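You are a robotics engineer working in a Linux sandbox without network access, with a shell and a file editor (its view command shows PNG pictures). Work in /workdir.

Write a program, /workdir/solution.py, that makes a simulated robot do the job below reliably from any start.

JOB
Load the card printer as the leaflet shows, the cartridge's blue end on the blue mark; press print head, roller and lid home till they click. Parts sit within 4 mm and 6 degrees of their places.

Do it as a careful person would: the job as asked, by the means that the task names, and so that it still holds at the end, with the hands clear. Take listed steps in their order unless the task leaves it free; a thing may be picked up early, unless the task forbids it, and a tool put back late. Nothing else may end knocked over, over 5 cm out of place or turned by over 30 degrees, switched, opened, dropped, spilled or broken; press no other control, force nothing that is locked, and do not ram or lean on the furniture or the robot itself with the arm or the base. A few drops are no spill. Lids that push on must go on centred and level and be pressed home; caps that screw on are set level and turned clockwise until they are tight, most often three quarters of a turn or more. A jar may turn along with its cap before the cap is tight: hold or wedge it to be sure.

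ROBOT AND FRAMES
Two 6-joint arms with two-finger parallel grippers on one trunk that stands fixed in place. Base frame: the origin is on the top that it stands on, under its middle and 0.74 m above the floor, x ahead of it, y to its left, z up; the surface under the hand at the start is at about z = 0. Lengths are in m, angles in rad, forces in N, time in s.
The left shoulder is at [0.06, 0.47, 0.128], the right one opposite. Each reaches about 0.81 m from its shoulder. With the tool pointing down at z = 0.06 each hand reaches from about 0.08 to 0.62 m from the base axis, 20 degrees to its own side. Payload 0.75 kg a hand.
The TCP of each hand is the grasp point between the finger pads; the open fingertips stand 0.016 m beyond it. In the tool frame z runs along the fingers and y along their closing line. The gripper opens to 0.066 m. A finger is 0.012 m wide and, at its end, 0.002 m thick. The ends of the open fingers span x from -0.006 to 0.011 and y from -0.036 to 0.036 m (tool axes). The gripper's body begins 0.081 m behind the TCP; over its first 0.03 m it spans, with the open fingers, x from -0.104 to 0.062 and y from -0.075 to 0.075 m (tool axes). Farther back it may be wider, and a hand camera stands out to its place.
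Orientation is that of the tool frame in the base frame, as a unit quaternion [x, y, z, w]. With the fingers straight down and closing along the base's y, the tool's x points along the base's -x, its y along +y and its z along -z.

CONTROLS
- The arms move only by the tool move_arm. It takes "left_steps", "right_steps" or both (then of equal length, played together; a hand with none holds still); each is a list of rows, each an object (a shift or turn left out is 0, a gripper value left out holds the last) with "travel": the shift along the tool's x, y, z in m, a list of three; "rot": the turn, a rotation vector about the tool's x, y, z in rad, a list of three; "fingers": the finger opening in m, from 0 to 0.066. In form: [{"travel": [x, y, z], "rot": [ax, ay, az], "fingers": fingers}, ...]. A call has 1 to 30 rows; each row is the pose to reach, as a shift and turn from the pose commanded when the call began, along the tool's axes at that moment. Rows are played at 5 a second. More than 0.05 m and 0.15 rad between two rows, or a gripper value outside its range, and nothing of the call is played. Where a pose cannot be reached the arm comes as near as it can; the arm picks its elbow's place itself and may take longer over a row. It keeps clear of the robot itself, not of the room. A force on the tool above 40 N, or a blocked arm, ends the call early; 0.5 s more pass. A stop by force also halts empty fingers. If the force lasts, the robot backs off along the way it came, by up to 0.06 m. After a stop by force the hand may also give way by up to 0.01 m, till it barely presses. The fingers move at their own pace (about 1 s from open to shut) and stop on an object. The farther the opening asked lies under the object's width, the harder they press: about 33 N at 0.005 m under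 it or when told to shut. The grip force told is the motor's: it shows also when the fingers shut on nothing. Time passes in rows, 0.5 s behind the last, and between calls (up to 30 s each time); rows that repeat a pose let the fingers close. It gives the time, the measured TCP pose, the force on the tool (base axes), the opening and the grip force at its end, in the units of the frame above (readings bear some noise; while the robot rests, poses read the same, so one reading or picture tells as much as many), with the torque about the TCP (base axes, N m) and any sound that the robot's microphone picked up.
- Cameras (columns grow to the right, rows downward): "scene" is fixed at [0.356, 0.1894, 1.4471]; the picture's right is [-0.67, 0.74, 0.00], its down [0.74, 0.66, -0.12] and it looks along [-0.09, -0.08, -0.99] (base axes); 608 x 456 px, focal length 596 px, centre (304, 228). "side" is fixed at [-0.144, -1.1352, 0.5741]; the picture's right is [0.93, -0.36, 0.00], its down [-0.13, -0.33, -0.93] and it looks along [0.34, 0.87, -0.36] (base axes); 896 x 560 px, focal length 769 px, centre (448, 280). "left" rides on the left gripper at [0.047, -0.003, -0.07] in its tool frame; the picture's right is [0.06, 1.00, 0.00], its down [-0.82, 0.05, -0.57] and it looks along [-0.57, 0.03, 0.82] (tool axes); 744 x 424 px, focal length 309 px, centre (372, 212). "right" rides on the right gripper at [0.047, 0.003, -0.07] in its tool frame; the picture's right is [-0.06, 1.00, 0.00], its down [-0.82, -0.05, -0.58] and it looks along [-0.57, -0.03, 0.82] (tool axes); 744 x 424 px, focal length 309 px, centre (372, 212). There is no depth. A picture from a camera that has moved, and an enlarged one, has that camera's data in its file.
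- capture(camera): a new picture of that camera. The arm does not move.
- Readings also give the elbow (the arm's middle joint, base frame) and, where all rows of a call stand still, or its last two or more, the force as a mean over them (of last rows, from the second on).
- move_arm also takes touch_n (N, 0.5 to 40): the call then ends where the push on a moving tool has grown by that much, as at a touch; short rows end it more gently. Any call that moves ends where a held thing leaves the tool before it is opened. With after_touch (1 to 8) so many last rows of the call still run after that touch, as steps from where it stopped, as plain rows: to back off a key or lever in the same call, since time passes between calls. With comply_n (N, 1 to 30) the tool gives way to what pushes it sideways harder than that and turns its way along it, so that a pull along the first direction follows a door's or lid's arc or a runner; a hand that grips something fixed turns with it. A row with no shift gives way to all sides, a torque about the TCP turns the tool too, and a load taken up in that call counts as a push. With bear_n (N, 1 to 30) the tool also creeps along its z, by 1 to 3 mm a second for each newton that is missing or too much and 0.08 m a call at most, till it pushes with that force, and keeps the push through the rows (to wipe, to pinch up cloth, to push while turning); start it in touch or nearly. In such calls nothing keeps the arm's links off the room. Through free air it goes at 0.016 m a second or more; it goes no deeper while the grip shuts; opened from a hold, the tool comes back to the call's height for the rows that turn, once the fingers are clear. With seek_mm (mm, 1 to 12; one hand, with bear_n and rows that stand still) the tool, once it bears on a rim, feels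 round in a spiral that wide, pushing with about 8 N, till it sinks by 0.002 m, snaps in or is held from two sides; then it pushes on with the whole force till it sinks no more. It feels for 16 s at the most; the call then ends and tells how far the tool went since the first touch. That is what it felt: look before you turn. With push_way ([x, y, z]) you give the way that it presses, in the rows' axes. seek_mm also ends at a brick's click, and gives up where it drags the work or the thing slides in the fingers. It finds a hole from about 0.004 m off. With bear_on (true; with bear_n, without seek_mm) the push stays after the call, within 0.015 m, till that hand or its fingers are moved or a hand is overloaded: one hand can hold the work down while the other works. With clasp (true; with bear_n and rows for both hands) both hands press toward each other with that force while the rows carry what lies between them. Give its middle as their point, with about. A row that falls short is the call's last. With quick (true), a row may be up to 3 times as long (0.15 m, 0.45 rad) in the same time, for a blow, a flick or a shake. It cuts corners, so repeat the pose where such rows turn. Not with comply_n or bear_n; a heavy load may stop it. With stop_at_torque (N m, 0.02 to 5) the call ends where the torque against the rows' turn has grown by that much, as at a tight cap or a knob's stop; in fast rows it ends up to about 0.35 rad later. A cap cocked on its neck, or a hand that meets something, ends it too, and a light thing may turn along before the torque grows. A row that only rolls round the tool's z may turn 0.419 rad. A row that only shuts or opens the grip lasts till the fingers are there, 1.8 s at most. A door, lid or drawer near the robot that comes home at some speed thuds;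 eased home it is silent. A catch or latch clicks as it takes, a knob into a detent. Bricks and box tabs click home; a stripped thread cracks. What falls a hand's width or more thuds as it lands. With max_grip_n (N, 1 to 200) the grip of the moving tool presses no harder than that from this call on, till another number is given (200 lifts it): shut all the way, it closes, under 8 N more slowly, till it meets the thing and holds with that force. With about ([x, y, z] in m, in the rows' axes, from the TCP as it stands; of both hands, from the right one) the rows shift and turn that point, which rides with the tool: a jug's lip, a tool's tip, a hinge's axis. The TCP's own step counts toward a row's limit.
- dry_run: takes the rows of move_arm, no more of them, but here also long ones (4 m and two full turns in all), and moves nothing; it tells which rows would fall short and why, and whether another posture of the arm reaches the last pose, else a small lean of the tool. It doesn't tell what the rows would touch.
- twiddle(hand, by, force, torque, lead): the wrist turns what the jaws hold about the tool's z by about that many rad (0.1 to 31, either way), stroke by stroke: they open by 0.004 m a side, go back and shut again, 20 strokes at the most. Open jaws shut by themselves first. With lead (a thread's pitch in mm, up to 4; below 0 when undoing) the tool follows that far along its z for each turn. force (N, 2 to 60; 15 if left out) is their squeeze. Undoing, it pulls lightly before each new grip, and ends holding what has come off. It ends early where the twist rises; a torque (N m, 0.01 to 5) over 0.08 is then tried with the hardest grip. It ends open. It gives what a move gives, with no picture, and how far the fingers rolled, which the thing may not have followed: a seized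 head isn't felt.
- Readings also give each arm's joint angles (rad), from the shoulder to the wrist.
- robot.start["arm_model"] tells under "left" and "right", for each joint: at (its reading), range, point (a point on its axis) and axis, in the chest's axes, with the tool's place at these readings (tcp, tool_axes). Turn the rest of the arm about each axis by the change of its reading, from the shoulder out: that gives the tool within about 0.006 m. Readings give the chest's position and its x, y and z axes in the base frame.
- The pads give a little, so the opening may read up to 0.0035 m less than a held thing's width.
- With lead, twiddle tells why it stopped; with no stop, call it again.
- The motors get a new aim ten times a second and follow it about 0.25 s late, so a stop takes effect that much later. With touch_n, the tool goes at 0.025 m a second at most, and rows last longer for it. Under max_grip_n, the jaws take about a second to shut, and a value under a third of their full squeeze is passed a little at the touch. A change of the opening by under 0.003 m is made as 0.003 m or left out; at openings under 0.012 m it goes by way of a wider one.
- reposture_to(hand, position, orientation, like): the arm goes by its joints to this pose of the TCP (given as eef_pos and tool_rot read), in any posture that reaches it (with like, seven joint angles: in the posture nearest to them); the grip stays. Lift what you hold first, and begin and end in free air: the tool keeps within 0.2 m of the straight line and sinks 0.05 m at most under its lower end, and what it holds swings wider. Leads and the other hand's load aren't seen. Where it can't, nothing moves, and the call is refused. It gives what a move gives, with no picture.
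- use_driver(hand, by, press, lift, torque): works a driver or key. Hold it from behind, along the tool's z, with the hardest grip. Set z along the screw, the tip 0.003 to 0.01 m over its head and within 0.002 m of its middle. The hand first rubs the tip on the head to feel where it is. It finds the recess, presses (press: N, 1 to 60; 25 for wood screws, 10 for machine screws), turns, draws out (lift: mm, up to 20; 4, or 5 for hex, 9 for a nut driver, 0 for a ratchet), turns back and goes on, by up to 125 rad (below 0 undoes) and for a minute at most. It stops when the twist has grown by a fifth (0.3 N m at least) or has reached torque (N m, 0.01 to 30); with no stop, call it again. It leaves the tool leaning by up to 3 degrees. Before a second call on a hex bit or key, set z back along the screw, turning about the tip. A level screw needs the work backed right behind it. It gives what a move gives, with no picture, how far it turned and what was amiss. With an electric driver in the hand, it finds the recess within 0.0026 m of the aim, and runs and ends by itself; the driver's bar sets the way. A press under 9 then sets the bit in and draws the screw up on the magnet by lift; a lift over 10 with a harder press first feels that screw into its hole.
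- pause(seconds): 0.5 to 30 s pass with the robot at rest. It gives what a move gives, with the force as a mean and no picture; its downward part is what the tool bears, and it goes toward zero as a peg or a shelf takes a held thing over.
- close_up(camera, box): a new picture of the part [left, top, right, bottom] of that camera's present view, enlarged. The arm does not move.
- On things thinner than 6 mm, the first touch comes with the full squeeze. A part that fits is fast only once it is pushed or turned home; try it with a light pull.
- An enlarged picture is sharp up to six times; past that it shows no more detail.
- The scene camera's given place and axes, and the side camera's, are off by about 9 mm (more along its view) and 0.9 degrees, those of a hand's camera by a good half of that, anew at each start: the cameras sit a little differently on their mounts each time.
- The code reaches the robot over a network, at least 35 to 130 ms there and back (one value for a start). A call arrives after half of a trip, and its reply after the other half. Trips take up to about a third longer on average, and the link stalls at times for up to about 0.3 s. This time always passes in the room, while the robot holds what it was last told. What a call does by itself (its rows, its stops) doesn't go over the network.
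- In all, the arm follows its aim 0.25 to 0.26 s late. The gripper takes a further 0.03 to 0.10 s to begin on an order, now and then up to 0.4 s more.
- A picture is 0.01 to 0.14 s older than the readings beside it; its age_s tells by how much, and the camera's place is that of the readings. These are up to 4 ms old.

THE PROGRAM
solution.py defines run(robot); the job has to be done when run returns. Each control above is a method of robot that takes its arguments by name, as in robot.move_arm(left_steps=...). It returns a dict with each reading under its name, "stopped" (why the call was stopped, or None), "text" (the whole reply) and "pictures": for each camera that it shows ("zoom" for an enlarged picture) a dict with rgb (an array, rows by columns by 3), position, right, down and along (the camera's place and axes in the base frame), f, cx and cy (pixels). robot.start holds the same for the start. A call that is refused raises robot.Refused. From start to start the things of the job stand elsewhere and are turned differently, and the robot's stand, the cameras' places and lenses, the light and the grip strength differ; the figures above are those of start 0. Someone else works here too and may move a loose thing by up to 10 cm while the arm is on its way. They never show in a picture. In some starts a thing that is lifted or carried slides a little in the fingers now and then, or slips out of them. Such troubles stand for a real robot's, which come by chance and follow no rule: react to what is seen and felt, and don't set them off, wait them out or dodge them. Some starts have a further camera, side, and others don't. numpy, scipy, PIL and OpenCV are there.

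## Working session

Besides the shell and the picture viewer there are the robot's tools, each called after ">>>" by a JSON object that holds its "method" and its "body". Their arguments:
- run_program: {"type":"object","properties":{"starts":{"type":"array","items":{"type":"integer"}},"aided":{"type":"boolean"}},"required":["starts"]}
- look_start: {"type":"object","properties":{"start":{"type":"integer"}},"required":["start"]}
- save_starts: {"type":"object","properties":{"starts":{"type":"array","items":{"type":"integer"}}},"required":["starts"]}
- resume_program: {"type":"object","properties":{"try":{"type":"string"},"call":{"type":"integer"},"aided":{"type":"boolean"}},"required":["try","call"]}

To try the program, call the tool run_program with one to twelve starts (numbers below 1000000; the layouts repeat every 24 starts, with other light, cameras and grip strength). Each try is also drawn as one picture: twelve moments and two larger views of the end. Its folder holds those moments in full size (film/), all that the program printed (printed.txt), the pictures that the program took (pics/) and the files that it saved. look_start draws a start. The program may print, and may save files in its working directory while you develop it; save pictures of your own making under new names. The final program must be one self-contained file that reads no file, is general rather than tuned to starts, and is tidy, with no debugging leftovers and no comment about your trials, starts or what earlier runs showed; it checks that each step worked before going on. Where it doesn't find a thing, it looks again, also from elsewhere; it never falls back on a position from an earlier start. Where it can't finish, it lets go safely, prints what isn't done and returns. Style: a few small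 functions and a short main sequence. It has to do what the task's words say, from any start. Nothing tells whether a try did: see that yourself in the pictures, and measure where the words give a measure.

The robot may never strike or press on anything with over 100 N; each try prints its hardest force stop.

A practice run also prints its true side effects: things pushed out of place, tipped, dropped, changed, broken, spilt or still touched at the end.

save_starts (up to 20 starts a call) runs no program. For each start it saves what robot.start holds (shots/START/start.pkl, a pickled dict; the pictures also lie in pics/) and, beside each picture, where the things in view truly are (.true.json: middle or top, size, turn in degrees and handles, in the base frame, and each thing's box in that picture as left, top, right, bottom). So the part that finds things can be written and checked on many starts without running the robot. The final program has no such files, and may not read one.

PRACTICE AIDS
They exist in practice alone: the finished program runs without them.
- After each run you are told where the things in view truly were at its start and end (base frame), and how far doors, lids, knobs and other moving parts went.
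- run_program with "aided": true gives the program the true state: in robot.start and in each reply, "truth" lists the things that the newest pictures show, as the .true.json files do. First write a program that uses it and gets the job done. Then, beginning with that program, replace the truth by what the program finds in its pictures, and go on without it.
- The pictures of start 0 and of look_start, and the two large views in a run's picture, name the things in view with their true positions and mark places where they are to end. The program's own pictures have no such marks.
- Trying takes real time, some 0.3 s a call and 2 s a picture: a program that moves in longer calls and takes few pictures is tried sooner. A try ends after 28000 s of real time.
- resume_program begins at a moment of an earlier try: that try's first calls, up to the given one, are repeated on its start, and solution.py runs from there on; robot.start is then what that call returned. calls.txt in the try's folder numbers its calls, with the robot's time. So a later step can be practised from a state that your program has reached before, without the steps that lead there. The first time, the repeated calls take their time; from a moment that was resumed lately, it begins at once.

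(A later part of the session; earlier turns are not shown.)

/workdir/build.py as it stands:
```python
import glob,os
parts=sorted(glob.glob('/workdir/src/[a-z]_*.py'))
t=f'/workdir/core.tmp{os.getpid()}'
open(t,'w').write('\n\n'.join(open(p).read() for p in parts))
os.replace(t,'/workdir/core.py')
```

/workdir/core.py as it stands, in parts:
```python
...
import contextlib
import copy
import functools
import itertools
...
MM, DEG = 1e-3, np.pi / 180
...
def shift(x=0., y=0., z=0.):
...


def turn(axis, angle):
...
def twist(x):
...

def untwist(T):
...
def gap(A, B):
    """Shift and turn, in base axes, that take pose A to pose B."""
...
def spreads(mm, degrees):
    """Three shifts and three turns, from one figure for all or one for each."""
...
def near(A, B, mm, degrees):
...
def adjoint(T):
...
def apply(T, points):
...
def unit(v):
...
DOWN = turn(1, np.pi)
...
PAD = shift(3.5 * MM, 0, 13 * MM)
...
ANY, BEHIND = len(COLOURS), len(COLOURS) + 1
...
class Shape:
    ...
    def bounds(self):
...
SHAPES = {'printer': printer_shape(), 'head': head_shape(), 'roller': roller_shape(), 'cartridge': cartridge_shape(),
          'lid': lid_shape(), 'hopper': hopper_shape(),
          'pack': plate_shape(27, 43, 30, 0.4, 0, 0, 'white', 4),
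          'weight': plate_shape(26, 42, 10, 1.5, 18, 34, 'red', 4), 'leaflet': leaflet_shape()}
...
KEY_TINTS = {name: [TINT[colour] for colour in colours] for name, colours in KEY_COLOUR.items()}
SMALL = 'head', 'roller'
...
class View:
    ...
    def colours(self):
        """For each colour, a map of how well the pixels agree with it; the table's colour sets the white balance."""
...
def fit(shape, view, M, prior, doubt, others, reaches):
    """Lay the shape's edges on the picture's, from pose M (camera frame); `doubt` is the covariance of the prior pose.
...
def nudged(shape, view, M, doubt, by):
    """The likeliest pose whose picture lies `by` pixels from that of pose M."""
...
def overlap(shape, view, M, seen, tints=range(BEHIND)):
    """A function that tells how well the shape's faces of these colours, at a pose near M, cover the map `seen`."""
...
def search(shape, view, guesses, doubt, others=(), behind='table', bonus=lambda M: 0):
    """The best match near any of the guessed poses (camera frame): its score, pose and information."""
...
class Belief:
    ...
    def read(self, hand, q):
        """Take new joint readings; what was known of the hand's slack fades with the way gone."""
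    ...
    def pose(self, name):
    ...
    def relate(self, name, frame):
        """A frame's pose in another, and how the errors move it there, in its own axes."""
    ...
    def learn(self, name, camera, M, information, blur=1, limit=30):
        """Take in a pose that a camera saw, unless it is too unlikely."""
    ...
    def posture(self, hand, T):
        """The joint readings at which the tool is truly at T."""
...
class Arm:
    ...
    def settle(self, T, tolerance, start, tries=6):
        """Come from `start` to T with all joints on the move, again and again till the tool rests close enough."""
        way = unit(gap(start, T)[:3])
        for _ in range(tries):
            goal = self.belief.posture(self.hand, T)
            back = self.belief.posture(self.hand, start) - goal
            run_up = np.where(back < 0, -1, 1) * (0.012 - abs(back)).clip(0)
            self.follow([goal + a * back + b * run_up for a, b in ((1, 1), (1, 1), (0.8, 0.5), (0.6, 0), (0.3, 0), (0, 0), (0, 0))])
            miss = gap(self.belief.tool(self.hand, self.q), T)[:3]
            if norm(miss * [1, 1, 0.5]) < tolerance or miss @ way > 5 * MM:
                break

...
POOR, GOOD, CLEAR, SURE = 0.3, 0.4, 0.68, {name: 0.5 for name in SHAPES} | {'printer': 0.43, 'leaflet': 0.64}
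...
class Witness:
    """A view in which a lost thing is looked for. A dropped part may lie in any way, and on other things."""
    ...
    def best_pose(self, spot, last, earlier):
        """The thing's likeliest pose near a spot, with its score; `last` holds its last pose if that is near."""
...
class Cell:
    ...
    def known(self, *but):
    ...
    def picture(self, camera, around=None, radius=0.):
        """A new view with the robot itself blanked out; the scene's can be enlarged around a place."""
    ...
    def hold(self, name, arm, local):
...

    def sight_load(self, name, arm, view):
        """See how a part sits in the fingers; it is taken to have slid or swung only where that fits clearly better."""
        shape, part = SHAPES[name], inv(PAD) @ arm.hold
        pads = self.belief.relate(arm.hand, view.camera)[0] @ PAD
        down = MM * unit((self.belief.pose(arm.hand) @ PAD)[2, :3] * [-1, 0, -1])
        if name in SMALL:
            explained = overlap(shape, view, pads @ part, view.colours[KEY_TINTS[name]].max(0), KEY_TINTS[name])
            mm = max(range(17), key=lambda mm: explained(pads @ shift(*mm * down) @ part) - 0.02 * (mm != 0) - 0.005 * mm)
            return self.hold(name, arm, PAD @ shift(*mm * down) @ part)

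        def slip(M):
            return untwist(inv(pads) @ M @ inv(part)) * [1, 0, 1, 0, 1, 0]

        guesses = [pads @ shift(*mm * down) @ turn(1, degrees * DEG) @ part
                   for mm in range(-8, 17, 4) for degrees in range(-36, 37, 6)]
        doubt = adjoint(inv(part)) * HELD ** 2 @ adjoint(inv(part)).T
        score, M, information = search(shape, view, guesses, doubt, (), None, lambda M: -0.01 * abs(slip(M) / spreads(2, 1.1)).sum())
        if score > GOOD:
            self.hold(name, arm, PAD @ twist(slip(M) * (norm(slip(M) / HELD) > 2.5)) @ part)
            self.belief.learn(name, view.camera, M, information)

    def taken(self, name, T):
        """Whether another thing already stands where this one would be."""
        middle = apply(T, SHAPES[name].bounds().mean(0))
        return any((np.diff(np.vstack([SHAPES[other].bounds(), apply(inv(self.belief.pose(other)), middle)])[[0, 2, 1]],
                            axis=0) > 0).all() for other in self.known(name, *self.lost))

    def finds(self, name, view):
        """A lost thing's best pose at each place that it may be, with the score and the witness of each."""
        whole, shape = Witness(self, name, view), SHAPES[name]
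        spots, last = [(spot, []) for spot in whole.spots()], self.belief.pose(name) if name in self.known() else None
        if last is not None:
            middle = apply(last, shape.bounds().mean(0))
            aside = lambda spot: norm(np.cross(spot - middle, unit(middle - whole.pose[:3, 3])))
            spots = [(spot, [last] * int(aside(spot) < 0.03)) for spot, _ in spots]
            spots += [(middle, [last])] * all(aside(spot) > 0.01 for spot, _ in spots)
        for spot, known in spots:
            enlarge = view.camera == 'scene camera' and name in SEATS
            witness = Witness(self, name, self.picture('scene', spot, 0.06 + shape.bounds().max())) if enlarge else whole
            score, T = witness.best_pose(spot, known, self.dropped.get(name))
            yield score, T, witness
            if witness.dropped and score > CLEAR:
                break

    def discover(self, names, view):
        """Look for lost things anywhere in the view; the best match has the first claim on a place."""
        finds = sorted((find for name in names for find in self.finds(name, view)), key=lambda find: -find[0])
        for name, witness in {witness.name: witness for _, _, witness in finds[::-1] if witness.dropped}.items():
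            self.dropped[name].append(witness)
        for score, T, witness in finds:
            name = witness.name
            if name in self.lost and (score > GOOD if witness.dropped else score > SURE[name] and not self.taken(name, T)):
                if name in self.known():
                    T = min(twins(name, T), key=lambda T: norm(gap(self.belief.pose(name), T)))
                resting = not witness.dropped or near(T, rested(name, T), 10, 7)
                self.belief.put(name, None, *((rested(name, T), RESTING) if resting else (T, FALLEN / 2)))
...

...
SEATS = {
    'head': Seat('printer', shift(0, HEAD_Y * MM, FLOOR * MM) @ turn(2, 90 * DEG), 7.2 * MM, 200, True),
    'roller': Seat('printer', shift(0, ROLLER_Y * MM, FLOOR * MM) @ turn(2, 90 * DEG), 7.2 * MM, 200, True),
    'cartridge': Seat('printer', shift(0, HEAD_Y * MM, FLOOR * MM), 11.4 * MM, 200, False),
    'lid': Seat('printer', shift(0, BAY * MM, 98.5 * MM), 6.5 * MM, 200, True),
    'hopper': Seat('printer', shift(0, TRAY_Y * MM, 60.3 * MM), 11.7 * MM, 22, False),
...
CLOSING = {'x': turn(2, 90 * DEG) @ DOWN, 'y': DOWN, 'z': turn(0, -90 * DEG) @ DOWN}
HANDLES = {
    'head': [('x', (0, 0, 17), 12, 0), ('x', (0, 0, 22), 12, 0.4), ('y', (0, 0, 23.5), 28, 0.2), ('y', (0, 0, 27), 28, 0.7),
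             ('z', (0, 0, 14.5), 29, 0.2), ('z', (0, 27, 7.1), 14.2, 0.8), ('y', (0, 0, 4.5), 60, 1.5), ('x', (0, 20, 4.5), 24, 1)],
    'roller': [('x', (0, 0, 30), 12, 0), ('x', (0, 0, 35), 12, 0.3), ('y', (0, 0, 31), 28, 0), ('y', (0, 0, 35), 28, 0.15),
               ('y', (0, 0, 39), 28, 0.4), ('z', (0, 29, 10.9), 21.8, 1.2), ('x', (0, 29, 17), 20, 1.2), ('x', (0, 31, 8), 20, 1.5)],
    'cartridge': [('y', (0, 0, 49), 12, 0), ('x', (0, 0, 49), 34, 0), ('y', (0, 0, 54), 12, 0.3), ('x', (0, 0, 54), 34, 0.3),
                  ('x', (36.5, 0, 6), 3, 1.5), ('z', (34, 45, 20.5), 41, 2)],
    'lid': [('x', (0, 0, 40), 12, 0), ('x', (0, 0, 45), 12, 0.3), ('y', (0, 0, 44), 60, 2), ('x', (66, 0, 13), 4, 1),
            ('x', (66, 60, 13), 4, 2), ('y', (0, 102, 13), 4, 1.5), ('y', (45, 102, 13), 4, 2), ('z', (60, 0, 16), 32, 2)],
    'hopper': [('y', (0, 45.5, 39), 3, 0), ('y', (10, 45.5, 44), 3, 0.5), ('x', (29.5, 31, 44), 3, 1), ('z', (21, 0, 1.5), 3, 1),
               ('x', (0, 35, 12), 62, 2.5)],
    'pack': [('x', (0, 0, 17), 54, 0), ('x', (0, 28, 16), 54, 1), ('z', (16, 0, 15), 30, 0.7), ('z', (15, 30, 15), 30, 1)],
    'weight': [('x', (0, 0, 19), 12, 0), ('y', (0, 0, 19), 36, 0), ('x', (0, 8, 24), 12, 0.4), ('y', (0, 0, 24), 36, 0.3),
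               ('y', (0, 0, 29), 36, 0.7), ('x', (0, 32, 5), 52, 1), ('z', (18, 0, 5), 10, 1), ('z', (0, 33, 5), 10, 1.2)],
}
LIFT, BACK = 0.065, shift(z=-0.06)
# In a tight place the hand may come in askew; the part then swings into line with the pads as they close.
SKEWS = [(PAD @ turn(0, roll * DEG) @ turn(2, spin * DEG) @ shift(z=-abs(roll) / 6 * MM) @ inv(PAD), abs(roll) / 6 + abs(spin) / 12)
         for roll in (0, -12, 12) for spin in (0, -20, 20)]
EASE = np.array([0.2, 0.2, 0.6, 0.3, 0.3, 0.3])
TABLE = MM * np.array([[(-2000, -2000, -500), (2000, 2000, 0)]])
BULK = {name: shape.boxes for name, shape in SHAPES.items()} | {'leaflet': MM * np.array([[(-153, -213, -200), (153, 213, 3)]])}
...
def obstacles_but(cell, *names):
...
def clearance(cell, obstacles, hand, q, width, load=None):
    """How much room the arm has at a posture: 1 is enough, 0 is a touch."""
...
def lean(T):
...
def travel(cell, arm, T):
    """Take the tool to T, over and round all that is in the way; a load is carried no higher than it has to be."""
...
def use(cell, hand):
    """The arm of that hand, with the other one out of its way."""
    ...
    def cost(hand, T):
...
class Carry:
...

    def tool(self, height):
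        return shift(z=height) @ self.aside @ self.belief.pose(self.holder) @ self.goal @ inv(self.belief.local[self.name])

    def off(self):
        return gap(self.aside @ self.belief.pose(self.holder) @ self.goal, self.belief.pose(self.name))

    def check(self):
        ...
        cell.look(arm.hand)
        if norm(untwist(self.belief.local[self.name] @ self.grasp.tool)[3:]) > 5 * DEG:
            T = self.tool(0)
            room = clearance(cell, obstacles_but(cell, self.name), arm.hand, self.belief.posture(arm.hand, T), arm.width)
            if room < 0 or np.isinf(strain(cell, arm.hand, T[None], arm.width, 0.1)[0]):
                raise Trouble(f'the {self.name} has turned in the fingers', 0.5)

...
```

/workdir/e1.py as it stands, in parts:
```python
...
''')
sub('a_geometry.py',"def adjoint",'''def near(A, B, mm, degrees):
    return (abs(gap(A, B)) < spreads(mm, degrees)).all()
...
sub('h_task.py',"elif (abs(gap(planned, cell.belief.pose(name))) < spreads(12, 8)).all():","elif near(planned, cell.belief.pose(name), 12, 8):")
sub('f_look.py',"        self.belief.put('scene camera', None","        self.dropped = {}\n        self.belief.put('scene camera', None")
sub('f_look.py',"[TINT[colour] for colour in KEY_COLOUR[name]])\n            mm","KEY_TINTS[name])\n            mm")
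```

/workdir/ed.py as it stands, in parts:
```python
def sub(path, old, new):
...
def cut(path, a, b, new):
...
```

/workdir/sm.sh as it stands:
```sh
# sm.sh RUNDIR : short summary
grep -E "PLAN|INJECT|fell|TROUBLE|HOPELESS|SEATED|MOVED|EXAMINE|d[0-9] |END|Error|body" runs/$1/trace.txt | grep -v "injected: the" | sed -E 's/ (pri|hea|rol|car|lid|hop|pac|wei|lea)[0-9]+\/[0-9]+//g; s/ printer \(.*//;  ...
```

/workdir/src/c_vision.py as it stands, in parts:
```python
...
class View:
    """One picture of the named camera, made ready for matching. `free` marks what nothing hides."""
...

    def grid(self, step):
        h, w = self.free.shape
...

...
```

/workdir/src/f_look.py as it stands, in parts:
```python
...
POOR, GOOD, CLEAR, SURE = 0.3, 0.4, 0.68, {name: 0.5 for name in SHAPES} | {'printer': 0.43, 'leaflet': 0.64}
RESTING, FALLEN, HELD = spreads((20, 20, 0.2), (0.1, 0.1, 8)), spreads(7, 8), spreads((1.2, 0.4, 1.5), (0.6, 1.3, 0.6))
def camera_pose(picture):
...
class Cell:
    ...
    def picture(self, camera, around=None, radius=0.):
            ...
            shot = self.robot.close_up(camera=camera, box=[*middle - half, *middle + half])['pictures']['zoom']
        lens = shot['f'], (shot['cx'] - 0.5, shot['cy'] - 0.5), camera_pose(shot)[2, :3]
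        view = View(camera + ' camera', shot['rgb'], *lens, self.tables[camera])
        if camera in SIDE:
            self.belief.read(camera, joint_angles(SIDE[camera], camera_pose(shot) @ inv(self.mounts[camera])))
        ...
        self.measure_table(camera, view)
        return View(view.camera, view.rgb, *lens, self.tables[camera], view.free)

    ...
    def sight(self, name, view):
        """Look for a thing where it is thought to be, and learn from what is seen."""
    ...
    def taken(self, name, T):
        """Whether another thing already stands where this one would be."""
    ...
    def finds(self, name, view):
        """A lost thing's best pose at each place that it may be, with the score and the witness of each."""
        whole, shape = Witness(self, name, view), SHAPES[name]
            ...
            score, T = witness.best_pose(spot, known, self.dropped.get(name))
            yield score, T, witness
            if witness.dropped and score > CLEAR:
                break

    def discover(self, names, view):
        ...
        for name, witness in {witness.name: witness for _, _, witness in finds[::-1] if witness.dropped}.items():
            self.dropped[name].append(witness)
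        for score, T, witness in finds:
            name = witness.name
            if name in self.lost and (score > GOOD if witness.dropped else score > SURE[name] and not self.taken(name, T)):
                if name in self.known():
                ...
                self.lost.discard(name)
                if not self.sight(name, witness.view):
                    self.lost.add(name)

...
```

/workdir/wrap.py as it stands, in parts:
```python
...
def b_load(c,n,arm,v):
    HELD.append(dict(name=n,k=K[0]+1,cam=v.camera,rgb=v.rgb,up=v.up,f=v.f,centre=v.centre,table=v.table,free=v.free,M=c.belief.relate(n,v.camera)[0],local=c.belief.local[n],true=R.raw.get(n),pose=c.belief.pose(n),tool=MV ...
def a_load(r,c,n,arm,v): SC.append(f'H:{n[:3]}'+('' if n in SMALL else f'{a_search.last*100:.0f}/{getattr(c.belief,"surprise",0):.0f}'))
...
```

```bash
cd /workdir && export OMP_NUM_THREADS=1 && python - <<'E'
from ed import *
sub('f_look.py','''            yield score, T, witness
''','''            if witness.dropped or score > SURE[name]:
                yield score, T, witness
''')
sub('f_look.py',"            self.dropped[name].append(witness)\n","            self.dropped[name] = self.dropped[name][-4:] + [witness]\n")
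sub('f_look.py',"(score > GOOD if witness.dropped else score > SURE[name] and not self.taken(name, T))","(score > GOOD if witness.dropped else not self.taken(name, T))")
sub('f_look.py','''        """A lost thing's best pose at each place that it may be, with the score and the witness of each."""''','''        """A lost thing's best pose at each place where it may be, with the score and the witness of each."""''')
E
python m1.py | head -5; for s in 30 33; do echo == $s; sh sm.sh 026_start$s 0 9999 170 | grep -v SEATED; done
```

```text
import 79
replay data 113
cell 125
scene 464
left 464
== 30
[32] PLAN head left 29  lean 0>0 (0.14 0.22) > (0.49 0.44) tilt 90
[56] PLAN head left 28  lean 50>40 (0.49 0.44) > (0.49 0.44) tilt 0
[79] PLAN head left 28  lean 10>10 (0.49 0.44) > seat
[112] PLAN roller left 28  lean 30>60 (0.20 0.11) > (0.13 0.08) tilt 0
[137] PLAN roller right 28  lean 10>10 (0.13 0.08) > seat
[173] PLAN cartridge left 34  lean 10>10 (0.41 0.22) > seat
[203] PLAN lid right 12  lean 20>20 (0.33 -0.40) > seat
[243] PLAN hopper right 3  lean 0>0 (0.16 -0.06) > seat
[280] PLAN pack left 54  lean 0>0 (0.33 0.38) > (0.17 -0.00) tilt 0
[284]   MOVED pack 61 mm
[285]   MOVED pack 11 mm
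[285]  look73 left pac!23/2 ?pac54d0 ?pac31d0  err (-0 -5 3) tilt 0/11
[285] EXAMINE
[287]  look74 left ?pac73d1  err (1 -3 -0) tilt 0/0
[287] PLAN pack left 54  lean 10>10 (0.26 0.36) > (0.17 -0.00) tilt 0
[289]  look75 left ?pac81d2  err (1 -3 -0) tilt 0/0
[308] PLAN pack right 54  lean 0>0 (0.17 -0.00) > seat
[341] PLAN weight left 12  lean 0>0 (0.27 0.21) > (0.17 -0.00) tilt 0
[365] PLAN weight right 12  lean 0>0 (0.17 -0.00) > seat
[397] END real 1416s
== 33
[32] PLAN head left 28  lean 30>44 (0.25 0.12) > (0.53 0.48) tilt 16
[56]  look12 left ?hea71d0  err (2 0 0) tilt 0/0
[56] EXAMINE
[59]  look13 left ?hea67d1 ?hea29d1 ?hea28d1  err (1 2 1) tilt 0/0
[59] PLAN head left 12  lean 0>0 (0.53 0.48) > seat
[64]  look15 left ?hea68d2 ?hea1d2 ?hea0d2  err (1 2 1) tilt 0/0
[94] PLAN roller left 28  lean 10>10 (0.15 0.30) > (0.53 0.48) tilt 90
[116] PLAN roller left 28  lean 50>40 (0.53 0.48) > (0.53 0.48) tilt 0
[141] PLAN roller left 28  lean 20>20 (0.53 0.48) > seat
[175] PLAN cartridge left 34  lean 10>10 (0.40 0.28) > seat
[204] PLAN lid right 12  lean 30>30 (0.42 -0.38) > seat
[241] PLAN hopper right 3  lean 0>0 (0.18 -0.20) > seat
[250]   MOVED hopper 54 mm
[251] TROUBLE in pick_up : the hopper has gone
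[257]  look66 scene ?hop57d0 ?hop58d0 
[257] EXAMINE
[261]  look67 right ?hop57d1 ?hop21d1 ?hop57d1 ?hop57d1  err (4 -2 -0) tilt 0/0
[261] PLAN hopper right 3  lean 0>0 (0.22 -0.24) > seat
[266]  look69 right ?hop57d2  err (4 -0 -0) tilt 0/0
[292] PLAN pack left 54  lean 0>0 (0.14 0.20) > (0.17 -0.00) tilt 0
[315] PLAN pack right 54  lean 0>1 (0.17 -0.00) > seat
[346] PLAN weight left 12  lean 0>0 (0.40 0.41) > (0.17 -0.00) tilt 0
[370] PLAN weight right 12  lean 0>0 (0.17 -0.00) > seat
[401] END real 1722s
```

```bash
cd /workdir && export OMP_NUM_THREADS=1 && python - <<'E'
from ed import *
sub('c_vision.py','''    def grid(self, step):''','''    def afresh(self, table):
        """This view without its large maps, which are made again for that table colour when they are needed."""
        return View(self.camera, self.rgb, self.f, self.centre, self.up, table, self.free)

    def grid(self, step):''')
sub('f_look.py','''        lens = shot['f'], (shot['cx'] - 0.5, shot['cy'] - 0.5), camera_pose(shot)[2, :3]
        view = View(camera + ' camera', shot['rgb'], *lens, self.tables[camera])
''','''        centre, up = (shot['cx'] - 0.5, shot['cy'] - 0.5), camera_pose(shot)[2, :3]
        view = View(camera + ' camera', shot['rgb'], shot['f'], centre, up, self.tables[camera])
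''')
sub('f_look.py',"return View(view.camera, view.rgb, *lens, self.tables[camera], view.free)","return view.afresh(self.tables[camera])")
sub('f_look.py','''            if witness.dropped or score > SURE[name]:
''','''            witness.view = witness.view.afresh(witness.view.table)
            if witness.dropped or score > SURE[name]:
''')
sub('f_look.py','''                if not self.sight(name, witness.view):''','''                if not self.sight(name, witness.view.afresh(witness.view.table)):''')
s=open('wrap.py').read().replace("    HELD.append(dict(","    if CFG.get('held'): HELD.append(dict(")
open('wrap.py','w').write(s)
E
python m1.py
```

```text
import 79
replay data 113
cell 125
scene 324
left 324
left 324
left 324
right 324
right 324
right 324
plan head 324 992 9s
plan roller 324 1092 16s
plan cartridge 324 680 2s
plan lid 324 708 2s
plan hopper 324 564 2s
plan pack 324 1296 3s
plan weight 324 984 3s
```

```bash
cd /workdir && cp -r src src_ok3 && python build.py && awk 'length>120{print FILENAME":"FNR": "length}' src/*.py | wc -l; awk 'length>120{print FILENAME":"FNR":"$0}' src/*.py | sed 's/src\///'; python -m pyflakes core.py 2>&1 | head; python - <<'E'
import re,ast
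s=open('core.py').read(); t=ast.parse(s)
names=set()
for n in ast.walk(t):
    if isinstance(n,(ast.FunctionDef,ast.ClassDef)): names.add(n.name)
for n in t.body:
    if isinstance(n,ast.Assign):
        for x in ast.walk(n.targets[0]):
            if isinstance(x,ast.Name): names.add(x.id)
    if isinstance(n,(ast.Import,ast.ImportFrom)): names|={a.asname or a.name for a in n.names}
print([n for n in names if len(re.findall(r'\b'+n+r'\b',s))<2])
print(sorted(((n.end_lineno-n.lineno+1,n.name) for n in ast.walk(t) if isinstance(n,ast.FunctionDef)),reverse=True)[:14])
E
```

```text
24
b_shapes.py:93:        return first, np.where(np.isinf(first), BEHIND, np.array(self.tints)[box]), (ends[box] * slope[:, None]).min(1).argmax(1)
c_vision.py:235:        M, edges, information = fit(shape, view, nudged(shape, view, M, doubt, by), M, doubt, others, (reach, reach, 4, 3))
e_arm.py:101:            self.follow([goal + a * back + b * run_up for a, b in ((1, 1), (1, 1), (0.8, 0.5), (0.6, 0), (0.3, 0), (0, 0), (0, 0))])
f_look.py:257:            mm = max(range(17), key=lambda mm: explained(pads @ shift(*mm * down) @ part) - 0.02 * (mm != 0) - 0.005 * mm)
f_look.py:266:        score, M, information = search(shape, view, guesses, doubt, (), None, lambda M: -0.01 * abs(slip(M) / spreads(2, 1.1)).sum())
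f_look.py:288:            witness = Witness(self, name, self.picture('scene', spot, 0.06 + shape.bounds().max())) if enlarge else whole
g_plan.py:21:    'head': [('x', (0, 0, 17), 12, 0), ('x', (0, 0, 22), 12, 0.4), ('y', (0, 0, 23.5), 28, 0.2), ('y', (0, 0, 27), 28, 0.7),
g_plan.py:22:             ('z', (0, 0, 14.5), 29, 0.2), ('z', (0, 27, 7.1), 14.2, 0.8), ('y', (0, 0, 4.5), 60, 1.5), ('x', (0, 20, 4.5), 24, 1)],
g_plan.py:23:    'roller': [('x', (0, 0, 30), 12, 0), ('x', (0, 0, 35), 12, 0.3), ('y', (0, 0, 31), 28, 0), ('y', (0, 0, 35), 28, 0.15),
g_plan.py:24:               ('y', (0, 0, 39), 28, 0.4), ('z', (0, 29, 10.9), 21.8, 1.2), ('x', (0, 29, 17), 20, 1.2), ('x', (0, 31, 8), 20, 1.5)],
g_plan.py:25:    'cartridge': [('y', (0, 0, 49), 12, 0), ('x', (0, 0, 49), 34, 0), ('y', (0, 0, 54), 12, 0.3), ('x', (0, 0, 54), 34, 0.3),
g_plan.py:28:            ('x', (66, 60, 13), 4, 2), ('y', (0, 102, 13), 4, 1.5), ('y', (45, 102, 13), 4, 2), ('z', (60, 0, 16), 32, 2)],
g_plan.py:29:    'hopper': [('y', (0, 45.5, 39), 3, 0), ('y', (10, 45.5, 44), 3, 0.5), ('x', (29.5, 31, 44), 3, 1), ('z', (21, 0, 1.5), 3, 1),
g_plan.py:31:    'pack': [('x', (0, 0, 17), 54, 0), ('x', (0, 28, 16), 54, 1), ('z', (16, 0, 15), 30, 0.7), ('z', (15, 30, 15), 30, 1)],
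g_plan.py:32:    'weight': [('x', (0, 0, 19), 12, 0), ('y', (0, 0, 19), 36, 0), ('x', (0, 8, 24), 12, 0.4), ('y', (0, 0, 24), 36, 0.3),
g_plan.py:33:               ('y', (0, 0, 29), 36, 0.7), ('x', (0, 32, 5), 52, 1), ('z', (18, 0, 5), 10, 1), ('z', (0, 33, 5), 10, 1.2)],
g_plan.py:37:SKEWS = [(PAD @ turn(0, roll * DEG) @ turn(2, spin * DEG) @ shift(z=-abs(roll) / 6 * MM) @ inv(PAD), abs(roll) / 6 + abs(spin) / 12)
g_plan.py:41:BULK = {name: shape.boxes for name, shape in SHAPES.items()} | {'leaflet': MM * np.array([[(-153, -213, -200), (153, 213, 3)]])}
g_plan.py:128:    cost[k] = ((1 - margin).clip(0) ** 2).sum(2).T @ [1.5, 0.5, 0.5] + lean(T[k]) ** 2 + 3 * (1 - body / 0.02).clip(0) ** 2
g_plan.py:198:        blame = sum(blame for failed, blame in failures if failed.hand == grasp.hand and near(failed.tool, grasp.tool, 3, 15))
g_plan.py:208:        firsts = [divmod(k, len(grasps)) for k in np.argsort(totals, axis=None)[:12 + len(checked)] if totals.flat[k] < np.inf]
h_task.py:17:            travel(cell, use(cell, hand), shift(x, y * side, 0.27) @ turn(2, heading * side * DEG) @ turn(1, -tilt * DEG) @ DOWN)
h_task.py:152:        return shift(z=height) @ self.aside @ self.belief.pose(self.holder) @ self.goal @ inv(self.belief.local[self.name])
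h_task.py:165:            room = clearance(cell, obstacles_but(cell, self.name), arm.hand, self.belief.posture(arm.hand, T), arm.width)
python3.13: No module named pyflakes
['copy', 'run']
[(35, 'plan'), (29, 'slide'), (27, 'fit'), (24, 'travel'), (21, 'load'), (21, 'examine'), (20, 'sight_load'), (20, 'printer_shape'), (19, 'picture'), (19, 'edge_candidates'), (18, 'sinks_to'), (18, 'pick_up'), (18, 'grasps_of'), (18, 'finds')]
```

```bash
cd /workdir && export OMP_NUM_THREADS=1 && python - <<'E'
from ed import *
sub('a_geometry.py',"import copy\n","")
sub('b_shapes.py','''        return first, np.where(np.isinf(first), BEHIND, np.array(self.tints)[box]), (ends[box] * slope[:, None]).min(1).argmax(1)
''','''        tints = np.where(np.isinf(first), BEHIND, np.array(self.tints)[box])
        return first, tints, (ends[box] * slope[:, None]).min(1).argmax(1)
''')
sub('c_vision.py','''        M, edges, information = fit(shape, view, nudged(shape, view, M, doubt, by), M, doubt, others, (reach, reach, 4, 3))
''','''        start = nudged(shape, view, M, doubt, by)
        M, edges, information = fit(shape, view, start, M, doubt, others, (reach, reach, 4, 3))
''')
sub('e_arm.py','''        way = unit(gap(start, T)[:3])
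''','''        way, shares = unit(gap(start, T)[:3]), ((1, 1), (1, 1), (0.8, 0.5), (0.6, 0), (0.3, 0), (0, 0), (0, 0))
''')
sub('e_arm.py',"for a, b in ((1, 1), (1, 1), (0.8, 0.5), (0.6, 0), (0.3, 0), (0, 0), (0, 0))])","for a, b in shares])")
cut('f_look.py','    def sight_load(','    def taken(','''    def sight_load(self, name, arm, view):
        """See how a part sits in the fingers; it is taken to have slid or swung only where that fits clearly better."""
        shape, part = SHAPES[name], inv(PAD) @ arm.hold
        pads = self.belief.relate(arm.hand, view.camera)[0] @ PAD
        down = MM * unit((self.belief.pose(arm.hand) @ PAD)[2, :3] * [-1, 0, -1])
        if name in SMALL:
            covers = overlap(shape, view, pads @ part, view.colours[KEY_TINTS[name]].max(0), KEY_TINTS[name])
            mm = np.argmax([covers(pads @ shift(*mm * down) @ part) - 0.02 * (mm > 0) - 0.005 * mm for mm in range(17)])
            return self.hold(name, arm, PAD @ shift(*mm * down) @ part)

        def slip(M):
            return untwist(inv(pads) @ M @ inv(part)) * [1, 0, 1, 0, 1, 0]

        def steadiness(M):
            return -0.01 * abs(slip(M) / spreads(2, 1.1)).sum()

        guesses = [pads @ shift(*mm * down) @ turn(1, degrees * DEG) @ part
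                   for mm in range(-8, 17, 4) for degrees in range(-36, 37, 6)]
        doubt = adjoint(inv(part)) * HELD ** 2 @ adjoint(inv(part)).T
        score, M, information = search(shape, view, guesses, doubt, (), None, steadiness)
        if score > GOOD:
            self.hold(name, arm, PAD @ twist(slip(M) * (norm(slip(M) / HELD) > 2.5)) @ part)
            self.belief.learn(name, view.camera, M, information)

''')
cut('f_look.py','    def finds(','    def discover(','''    def places(self, name, witness):
        """The spots where a lost thing may be, each with the thing's last pose if that is in line with it."""
        if name not in self.known():
            return [(spot, []) for spot in witness.spots()]
        last = self.belief.pose(name)
        middle, spots = apply(last, SHAPES[name].bounds().mean(0)), witness.spots()
        aside = [norm(np.cross(spot - middle, unit(middle - witness.pose[:3, 3]))) for spot in spots]
        places = [(spot, [last] if distance < 0.03 else []) for spot, distance in zip(spots, aside)]
        return places if min(aside, default=1) < 0.01 else places + [(middle, [last])]

    def finds(self, name, view):
        """A lost thing's best pose at each place where it may be, with the score and the witness of each."""
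        witness = Witness(self, name, view)
        for spot, last in self.places(name, witness):
            if view.camera == 'scene camera' and name in SEATS:
                witness = Witness(self, name, self.picture('scene', spot, 0.06 + SHAPES[name].bounds().max()))
            score, T = witness.best_pose(spot, last, self.dropped.get(name))
            witness.view = witness.view.afresh(witness.view.table)
            if witness.dropped or score > SURE[name]:
                yield score, T, witness
            if witness.dropped and score > CLEAR:
                break

''')
cut('g_plan.py','HANDLES = {','LIFT, BACK','''HANDLES = {
    'head': [('x', (0, 0, 17), 12, 0), ('x', (0, 0, 22), 12, 0.4), ('x', (0, 20, 4.5), 24, 1),
             ('y', (0, 0, 23.5), 28, 0.2), ('y', (0, 0, 27), 28, 0.7), ('y', (0, 0, 4.5), 60, 1.5),
             ('z', (0, 0, 14.5), 29, 0.2), ('z', (0, 27, 7.1), 14.2, 0.8)],
    'roller': [('x', (0, 0, 30), 12, 0), ('x', (0, 0, 35), 12, 0.3), ('x', (0, 29, 17), 20, 1.2),
               ('x', (0, 31, 8), 20, 1.5), ('y', (0, 0, 31), 28, 0), ('y', (0, 0, 35), 28, 0.15),
               ('y', (0, 0, 39), 28, 0.4), ('z', (0, 29, 10.9), 21.8, 1.2)],
    'cartridge': [('y', (0, 0, 49), 12, 0), ('x', (0, 0, 49), 34, 0), ('y', (0, 0, 54), 12, 0.3),
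                  ('x', (0, 0, 54), 34, 0.3), ('x', (36.5, 0, 6), 3, 1.5), ('z', (34, 45, 20.5), 41, 2)],
    'lid': [('x', (0, 0, 40), 12, 0), ('x', (0, 0, 45), 12, 0.3), ('x', (66, 0, 13), 4, 1), ('x', (66, 60, 13), 4, 2),
            ('y', (0, 0, 44), 60, 2), ('y', (0, 102, 13), 4, 1.5), ('y', (45, 102, 13), 4, 2),
            ('z', (60, 0, 16), 32, 2)],
    'hopper': [('y', (0, 45.5, 39), 3, 0), ('y', (10, 45.5, 44), 3, 0.5), ('x', (29.5, 31, 44), 3, 1),
               ('x', (0, 35, 12), 62, 2.5), ('z', (21, 0, 1.5), 3, 1)],
    'pack': [('x', (0, 0, 17), 54, 0), ('x', (0, 28, 16), 54, 1),
             ('z', (16, 0, 15), 30, 0.7), ('z', (15, 30, 15), 30, 1)],
    'weight': [('x', (0, 0, 19), 12, 0), ('x', (0, 8, 24), 12, 0.4), ('x', (0, 32, 5), 52, 1),
               ('y', (0, 0, 19), 36, 0), ('y', (0, 0, 24), 36, 0.3), ('y', (0, 0, 29), 36, 0.7),
               ('z', (18, 0, 5), 10, 1), ('z', (0, 33, 5), 10, 1.2)],
}
''')
sub('g_plan.py','''@ inv(PAD), abs(roll) / 6 + abs(spin) / 12)
         for roll''','''@ inv(PAD),
          abs(roll) / 6 + abs(spin) / 12) for roll''')
sub('g_plan.py','''BULK = {name: shape.boxes for name, shape in SHAPES.items()} | {'leaflet': MM * np.array([[(-153, -213, -200), (153, 213, 3)]])}
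''','''BULK = {name: shape.boxes for name, shape in SHAPES.items()}
BULK['leaflet'] = MM * np.array([[(-153, -213, -200), (153, 213, 3)]])
''')
sub('g_plan.py','''    cost[k] = ((1 - margin).clip(0) ** 2).sum(2).T @ [1.5, 0.5, 0.5] + lean(T[k]) ** 2 + 3 * (1 - body / 0.02).clip(0) ** 2
''','''    cramp = ((1 - margin).clip(0) ** 2).sum(2).T @ [1.5, 0.5, 0.5]
    cost[k] = cramp + lean(T[k]) ** 2 + 3 * (1 - body / 0.02).clip(0) ** 2
''')
sub('g_plan.py','''        blame = sum(blame for failed, blame in failures if failed.hand == grasp.hand and near(failed.tool, grasp.tool, 3, 15))
''','''        blame = sum(blame for failed, blame in failures
                    if failed.hand == grasp.hand and near(failed.tool, grasp.tool, 3, 15))
''')
sub('g_plan.py','''        firsts = [divmod(k, len(grasps)) for k in np.argsort(totals, axis=None)[:12 + len(checked)] if totals.flat[k] < np.inf]
''','''        best = np.argsort(totals, axis=None)[:12 + len(checked)]
        firsts = [divmod(k, len(grasps)) for k in best if totals.flat[k] < np.inf]
''')
sub('h_task.py','''            travel(cell, use(cell, hand), shift(x, y * side, 0.27) @ turn(2, heading * side * DEG) @ turn(1, -tilt * DEG) @ DOWN)
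''','''            T = shift(x, y * side, 0.27) @ turn(2, heading * side * DEG) @ turn(1, -tilt * DEG) @ DOWN
            travel(cell, use(cell, hand), T)
''')
sub('h_task.py','''    def tool(self, height):
        return shift(z=height) @ self.aside @ self.belief.pose(self.holder) @ self.goal @ inv(self.belief.local[self.name])

    def off(self):
        return gap(self.aside @ self.belief.pose(self.holder) @ self.goal, self.belief.pose(self.name))
''','''    def target(self):
        return self.aside @ self.belief.pose(self.holder) @ self.goal

    def tool(self, height):
        """The tool's pose at which the part is so high above its target."""
        return shift(z=height) @ self.target() @ inv(self.belief.local[self.name])

    def off(self):
        return gap(self.target(), self.belief.pose(self.name))
''')
sub('h_task.py','''            T = self.tool(0)
            room = clearance(cell, obstacles_but(cell, self.name), arm.hand, self.belief.posture(arm.hand, T), arm.width)
''','''            T, obstacles = self.tool(0), obstacles_but(cell, self.name)
            room = clearance(cell, obstacles, arm.hand, self.belief.posture(arm.hand, T), arm.width)
''')
E
python build.py; awk 'length>120{print FILENAME":"FNR":"$0}' src/*.py; python t8.py 3 9 | cut -c1-260; wc -l core.py; cp core.py solution.py; cp core.py cand_a.py
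```

```text
3 scene  pri 56|26 hea 67|0 rol 72|0 car 71|0 lid 66|0 hop 58|34 pac 72|35 wei 78|0 lea 77|48
  end [-0.05 -0.57  0.72  0.66] [array([1.05, 1.23], dtype=float32), array([1.06, 1.24], dtype=float32), array([1.08, 1.21], dtype=float32)] pri:7/0 hea:5/0 rol:9/0 car:9/1 lid:9/0 hop:7/0 pac:8/0 wei:8/1 lea:9/0 17s
9 scene  pri 54|55 hea 64|0 rol 63|0 car 68|0 lid 0|63 hop 0|54 pac 82|37 wei 0|75 lea 73|37
  end [-0.06 -0.63  0.72  0.59] [array([1.07, 1.18], dtype=float32), array([1.07, 1.21], dtype=float32), array([1.09, 1.19], dtype=float32)] pri:9/1 hea:8/0 rol:7/0 car:9/1 lid:9/0 hop:9/0 pac:7/0 wei:9/0 lea:10/1 19s
1785 core.py
```

>>> {"method": "run_program", "body": {"starts": [12,13,14,15,16,17]}}

```text
start 12: the program ran to its end; ended at 924 s after 390 calls; force stops 0; side effects: none; picture: runs/027_start12/film.png
truly, at the start (base frame, m): ribbon cartridge middle [0.329, 0.295, 0.031], turned 166.0 degrees; card hopper middle [0.178, -0.229, 0.028], turned 36.0 degrees; blank card pack middle [0.152, 0.044, 0.015], turned 149.0 degrees; card weight middle [0.568, 0.328, 0.017], turned -153.0 degrees; print head middle [0.47, 0.191, 0.012], turned -10.0 degrees; cleaning roller middle [0.244, 0.496, 0.01], turned 148.0 degrees; printer lid middle [0.362, -0.442, 0.028], turned -31.0 degrees; card printer middle [0.355, -0.015, 0.053], turned -90.0 degrees; card printer leaflet middle [0.613, -0.037, 0.133], turned -87.0 degrees
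truly, at the end (base frame, m): ribbon cartridge middle [0.355, 0.07, 0.091], turned -90.0 degrees; card hopper middle [0.355, -0.126, 0.088], turned -90.0 degrees; blank card pack middle [0.355, -0.126, 0.079], turned 90.0 degrees; card weight middle [0.354, -0.124, 0.111], turned 90.0 degrees; print head middle [0.355, 0.07, 0.075], turned 90.0 degrees; cleaning roller middle [0.355, -0.018, 0.082], turned 90.0 degrees; printer lid middle [0.355, 0.05, 0.126], turned -90.0 degrees

start 13: the program ran to its end; ended at 924 s after 400 calls; force stops 0; side effects: none; picture: runs/027_start13/film.png
truly, at the start (base frame, m): ribbon cartridge middle [0.398, 0.322, 0.031], turned 139.0 degrees; card hopper middle [0.159, -0.2, 0.028], turned -43.0 degrees; blank card pack middle [0.03, 0.14, 0.015], turned -114.0 degrees; card weight middle [0.251, 0.456, 0.017], turned -97.0 degrees; print head middle [0.19, 0.021, 0.012], turned 171.0 degrees; cleaning roller middle [0.137, 0.15, 0.01], turned -12.0 degrees; printer lid middle [0.362, -0.375, 0.028], turned 109.0 degrees; card printer middle [0.305, -0.015, 0.053], turned -90.0 degrees; card printer leaflet middle [0.56, 0.006, 0.133], turned -85.0 degrees
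truly, at the end (base frame, m): ribbon cartridge middle [0.305, 0.07, 0.091], turned -90.0 degrees; card hopper middle [0.305, -0.126, 0.088], turned 90.0 degrees; blank card pack middle [0.305, -0.126, 0.079], turned 90.0 degrees; card weight middle [0.306, -0.127, 0.111], turned 90.0 degrees; print head middle [0.305, 0.07, 0.075], turned -90.0 degrees; cleaning roller middle [0.305, -0.018, 0.082], turned -90.0 degrees; printer lid middle [0.305, 0.05, 0.126], turned -90.0 degrees

start 14: the program ran to its end; ended at 917 s after 376 calls; force stops 0; side effects: none; picture: runs/027_start14/film.png
truly, at the start (base frame, m): ribbon cartridge middle [0.362, 0.231, 0.031], turned -17.0 degrees; card hopper middle [0.193, -0.12, 0.028], turned -27.0 degrees; blank card pack middle [0.093, 0.312, 0.015], turned -180.0 degrees; card weight middle [0.351, 0.358, 0.017], turned -139.0 degrees; print head middle [0.509, 0.302, 0.012], turned -128.0 degrees; cleaning roller middle [0.15, 0.14, 0.01], turned -166.0 degrees; printer lid middle [0.593, -0.418, 0.028], turned 116.0 degrees; card printer middle [0.355, -0.065, 0.053], turned -90.0 degrees; card printer leaflet middle [0.619, -0.027, 0.133], turned -93.0 degrees
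truly, at the end (base frame, m): ribbon cartridge middle [0.355, 0.02, 0.091], turned -90.0 degrees; card hopper middle [0.356, -0.176, 0.088], turned 90.0 degrees; blank card pack middle [0.356, -0.176, 0.079], turned -90.0 degrees; card weight middle [0.355, -0.175, 0.111], turned -90.0 degrees; print head middle [0.355, 0.02, 0.075], turned 90.0 degrees; cleaning roller middle [0.355, -0.068, 0.082], turned 90.0 degrees; printer lid middle [0.355, 0.0, 0.126], turned -90.0 degrees

start 15: the program ran to its end; ended at 946 s after 407 calls; force stops 0; side effects: none; picture: runs/027_start15/film.png
truly, at the start (base frame, m): ribbon cartridge middle [0.236, 0.31, 0.031], turned 54.0 degrees; card hopper middle [0.065, -0.251, 0.028], turned 121.0 degrees; blank card pack middle [0.206, 0.053, 0.015], turned -142.0 degrees; card weight middle [0.469, 0.193, 0.017], turned 104.0 degrees; print head middle [0.489, -0.053, 0.012], turned -154.0 degrees; cleaning roller middle [0.293, 0.177, 0.01], turned -111.0 degrees; printer lid middle [0.537, -0.42, 0.028], turned 0.0 degrees; card printer middle [0.355, -0.065, 0.053], turned -90.0 degrees; card printer leaflet middle [0.631, -0.064, 0.133], turned -91.0 degrees
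truly, at the end (base frame, m): ribbon cartridge middle [0.355, 0.021, 0.091], turned -90.0 degrees; card hopper middle [0.355, -0.175, 0.088], turned -90.0 degrees; blank card pack middle [0.354, -0.174, 0.079], turned -90.0 degrees; card weight middle [0.354, -0.177, 0.111], turned 91.0 degrees; print head middle [0.355, 0.02, 0.075], turned -90.0 degrees; cleaning roller middle [0.355, -0.068, 0.082], turned -90.0 degrees; printer lid middle [0.355, 0.0, 0.126], turned 90.0 degrees

start 16: the program ran to its end; ended at 998 s after 406 calls; force stops 0; side effects: none; picture: runs/027_start16/film.png
truly, at the start (base frame, m): ribbon cartridge middle [0.458, 0.186, 0.031], turned -178.0 degrees; card hopper middle [0.161, -0.089, 0.028], turned -54.0 degrees; blank card pack middle [0.188, 0.364, 0.015], turned -177.0 degrees; card weight middle [0.38, 0.312, 0.017], turned -61.0 degrees; print head middle [0.152, 0.065, 0.012], turned 79.0 degrees; cleaning roller middle [0.259, 0.23, 0.01], turned -83.0 degrees; printer lid middle [0.462, -0.405, 0.028], turned 36.0 degrees; card printer middle [0.355, -0.065, 0.053], turned -90.0 degrees; card printer leaflet middle [0.634, -0.06, 0.133], turned -90.0 degrees
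truly, at the end (base frame, m): ribbon cartridge middle [0.355, 0.02, 0.091], turned -90.0 degrees; card hopper middle [0.355, -0.176, 0.088], turned -90.0 degrees; blank card pack middle [0.356, -0.175, 0.079], turned -90.0 degrees; card weight middle [0.357, -0.176, 0.111], turned 89.0 degrees; print head middle [0.355, 0.02, 0.075], turned 90.0 degrees; cleaning roller middle [0.355, -0.068, 0.082], turned 90.0 degrees; printer lid middle [0.355, 0.0, 0.126], turned -90.0 degrees

start 17: the program ran to its end; ended at 1224 s after 451 calls; force stops 0; side effects: none; picture: runs/027_start17/film.png
truly, at the start (base frame, m): ribbon cartridge middle [0.09, 0.196, 0.031], turned -61.0 degrees; card hopper middle [0.296, -0.251, 0.028], turned -18.0 degrees; blank card pack middle [0.411, 0.528, 0.015], turned 45.0 degrees; card weight middle [0.582, 0.37, 0.017], turned 170.0 degrees; print head middle [0.132, 0.044, 0.012], turned -28.0 degrees; cleaning roller middle [0.493, 0.095, 0.01], turned -172.0 degrees; printer lid middle [0.564, -0.304, 0.028], turned -36.0 degrees; card printer middle [0.355, 0.035, 0.053], turned -90.0 degrees; card printer leaflet middle [0.634, 0.04, 0.133], turned -90.0 degrees
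truly, at the end (base frame, m): ribbon cartridge middle [0.354, 0.121, 0.091], turned -90.0 degrees; card hopper middle [0.356, -0.075, 0.088], turned -90.0 degrees; blank card pack middle [0.356, -0.075, 0.079], turned 90.0 degrees; card weight middle [0.357, -0.076, 0.111], turned 90.0 degrees; print head middle [0.355, 0.12, 0.075], turned -90.0 degrees; cleaning roller middle [0.355, 0.032, 0.082], turned 90.0 degrees; printer lid middle [0.355, 0.1, 0.126], turned -90.0 degrees
```

View /workdir/runs/027_start17/film.png

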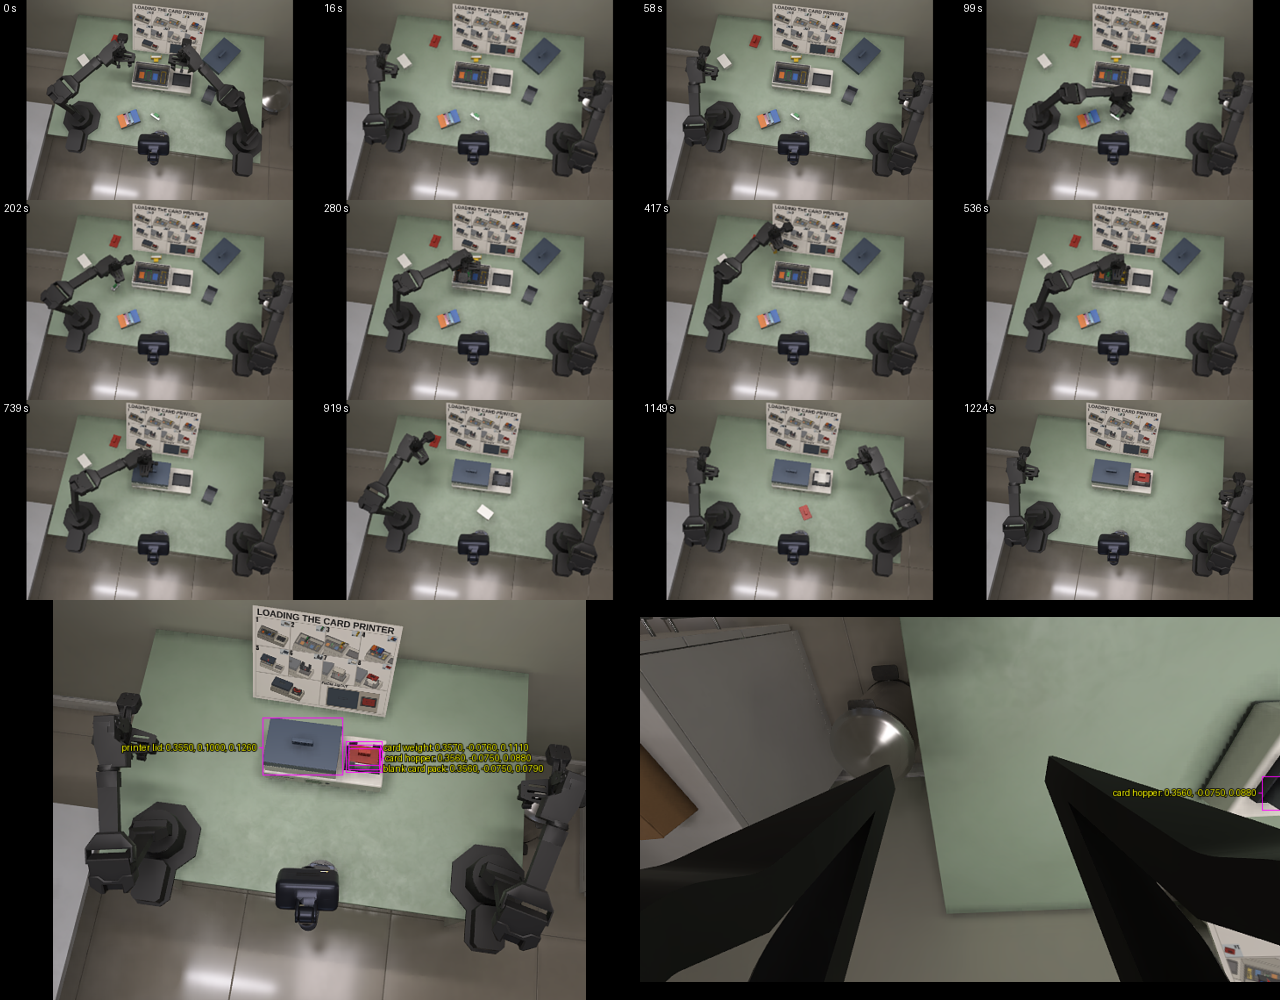

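```bash
cd /workdir; cat runs/027_start*/printed.txt
```

```text
(no output)
```

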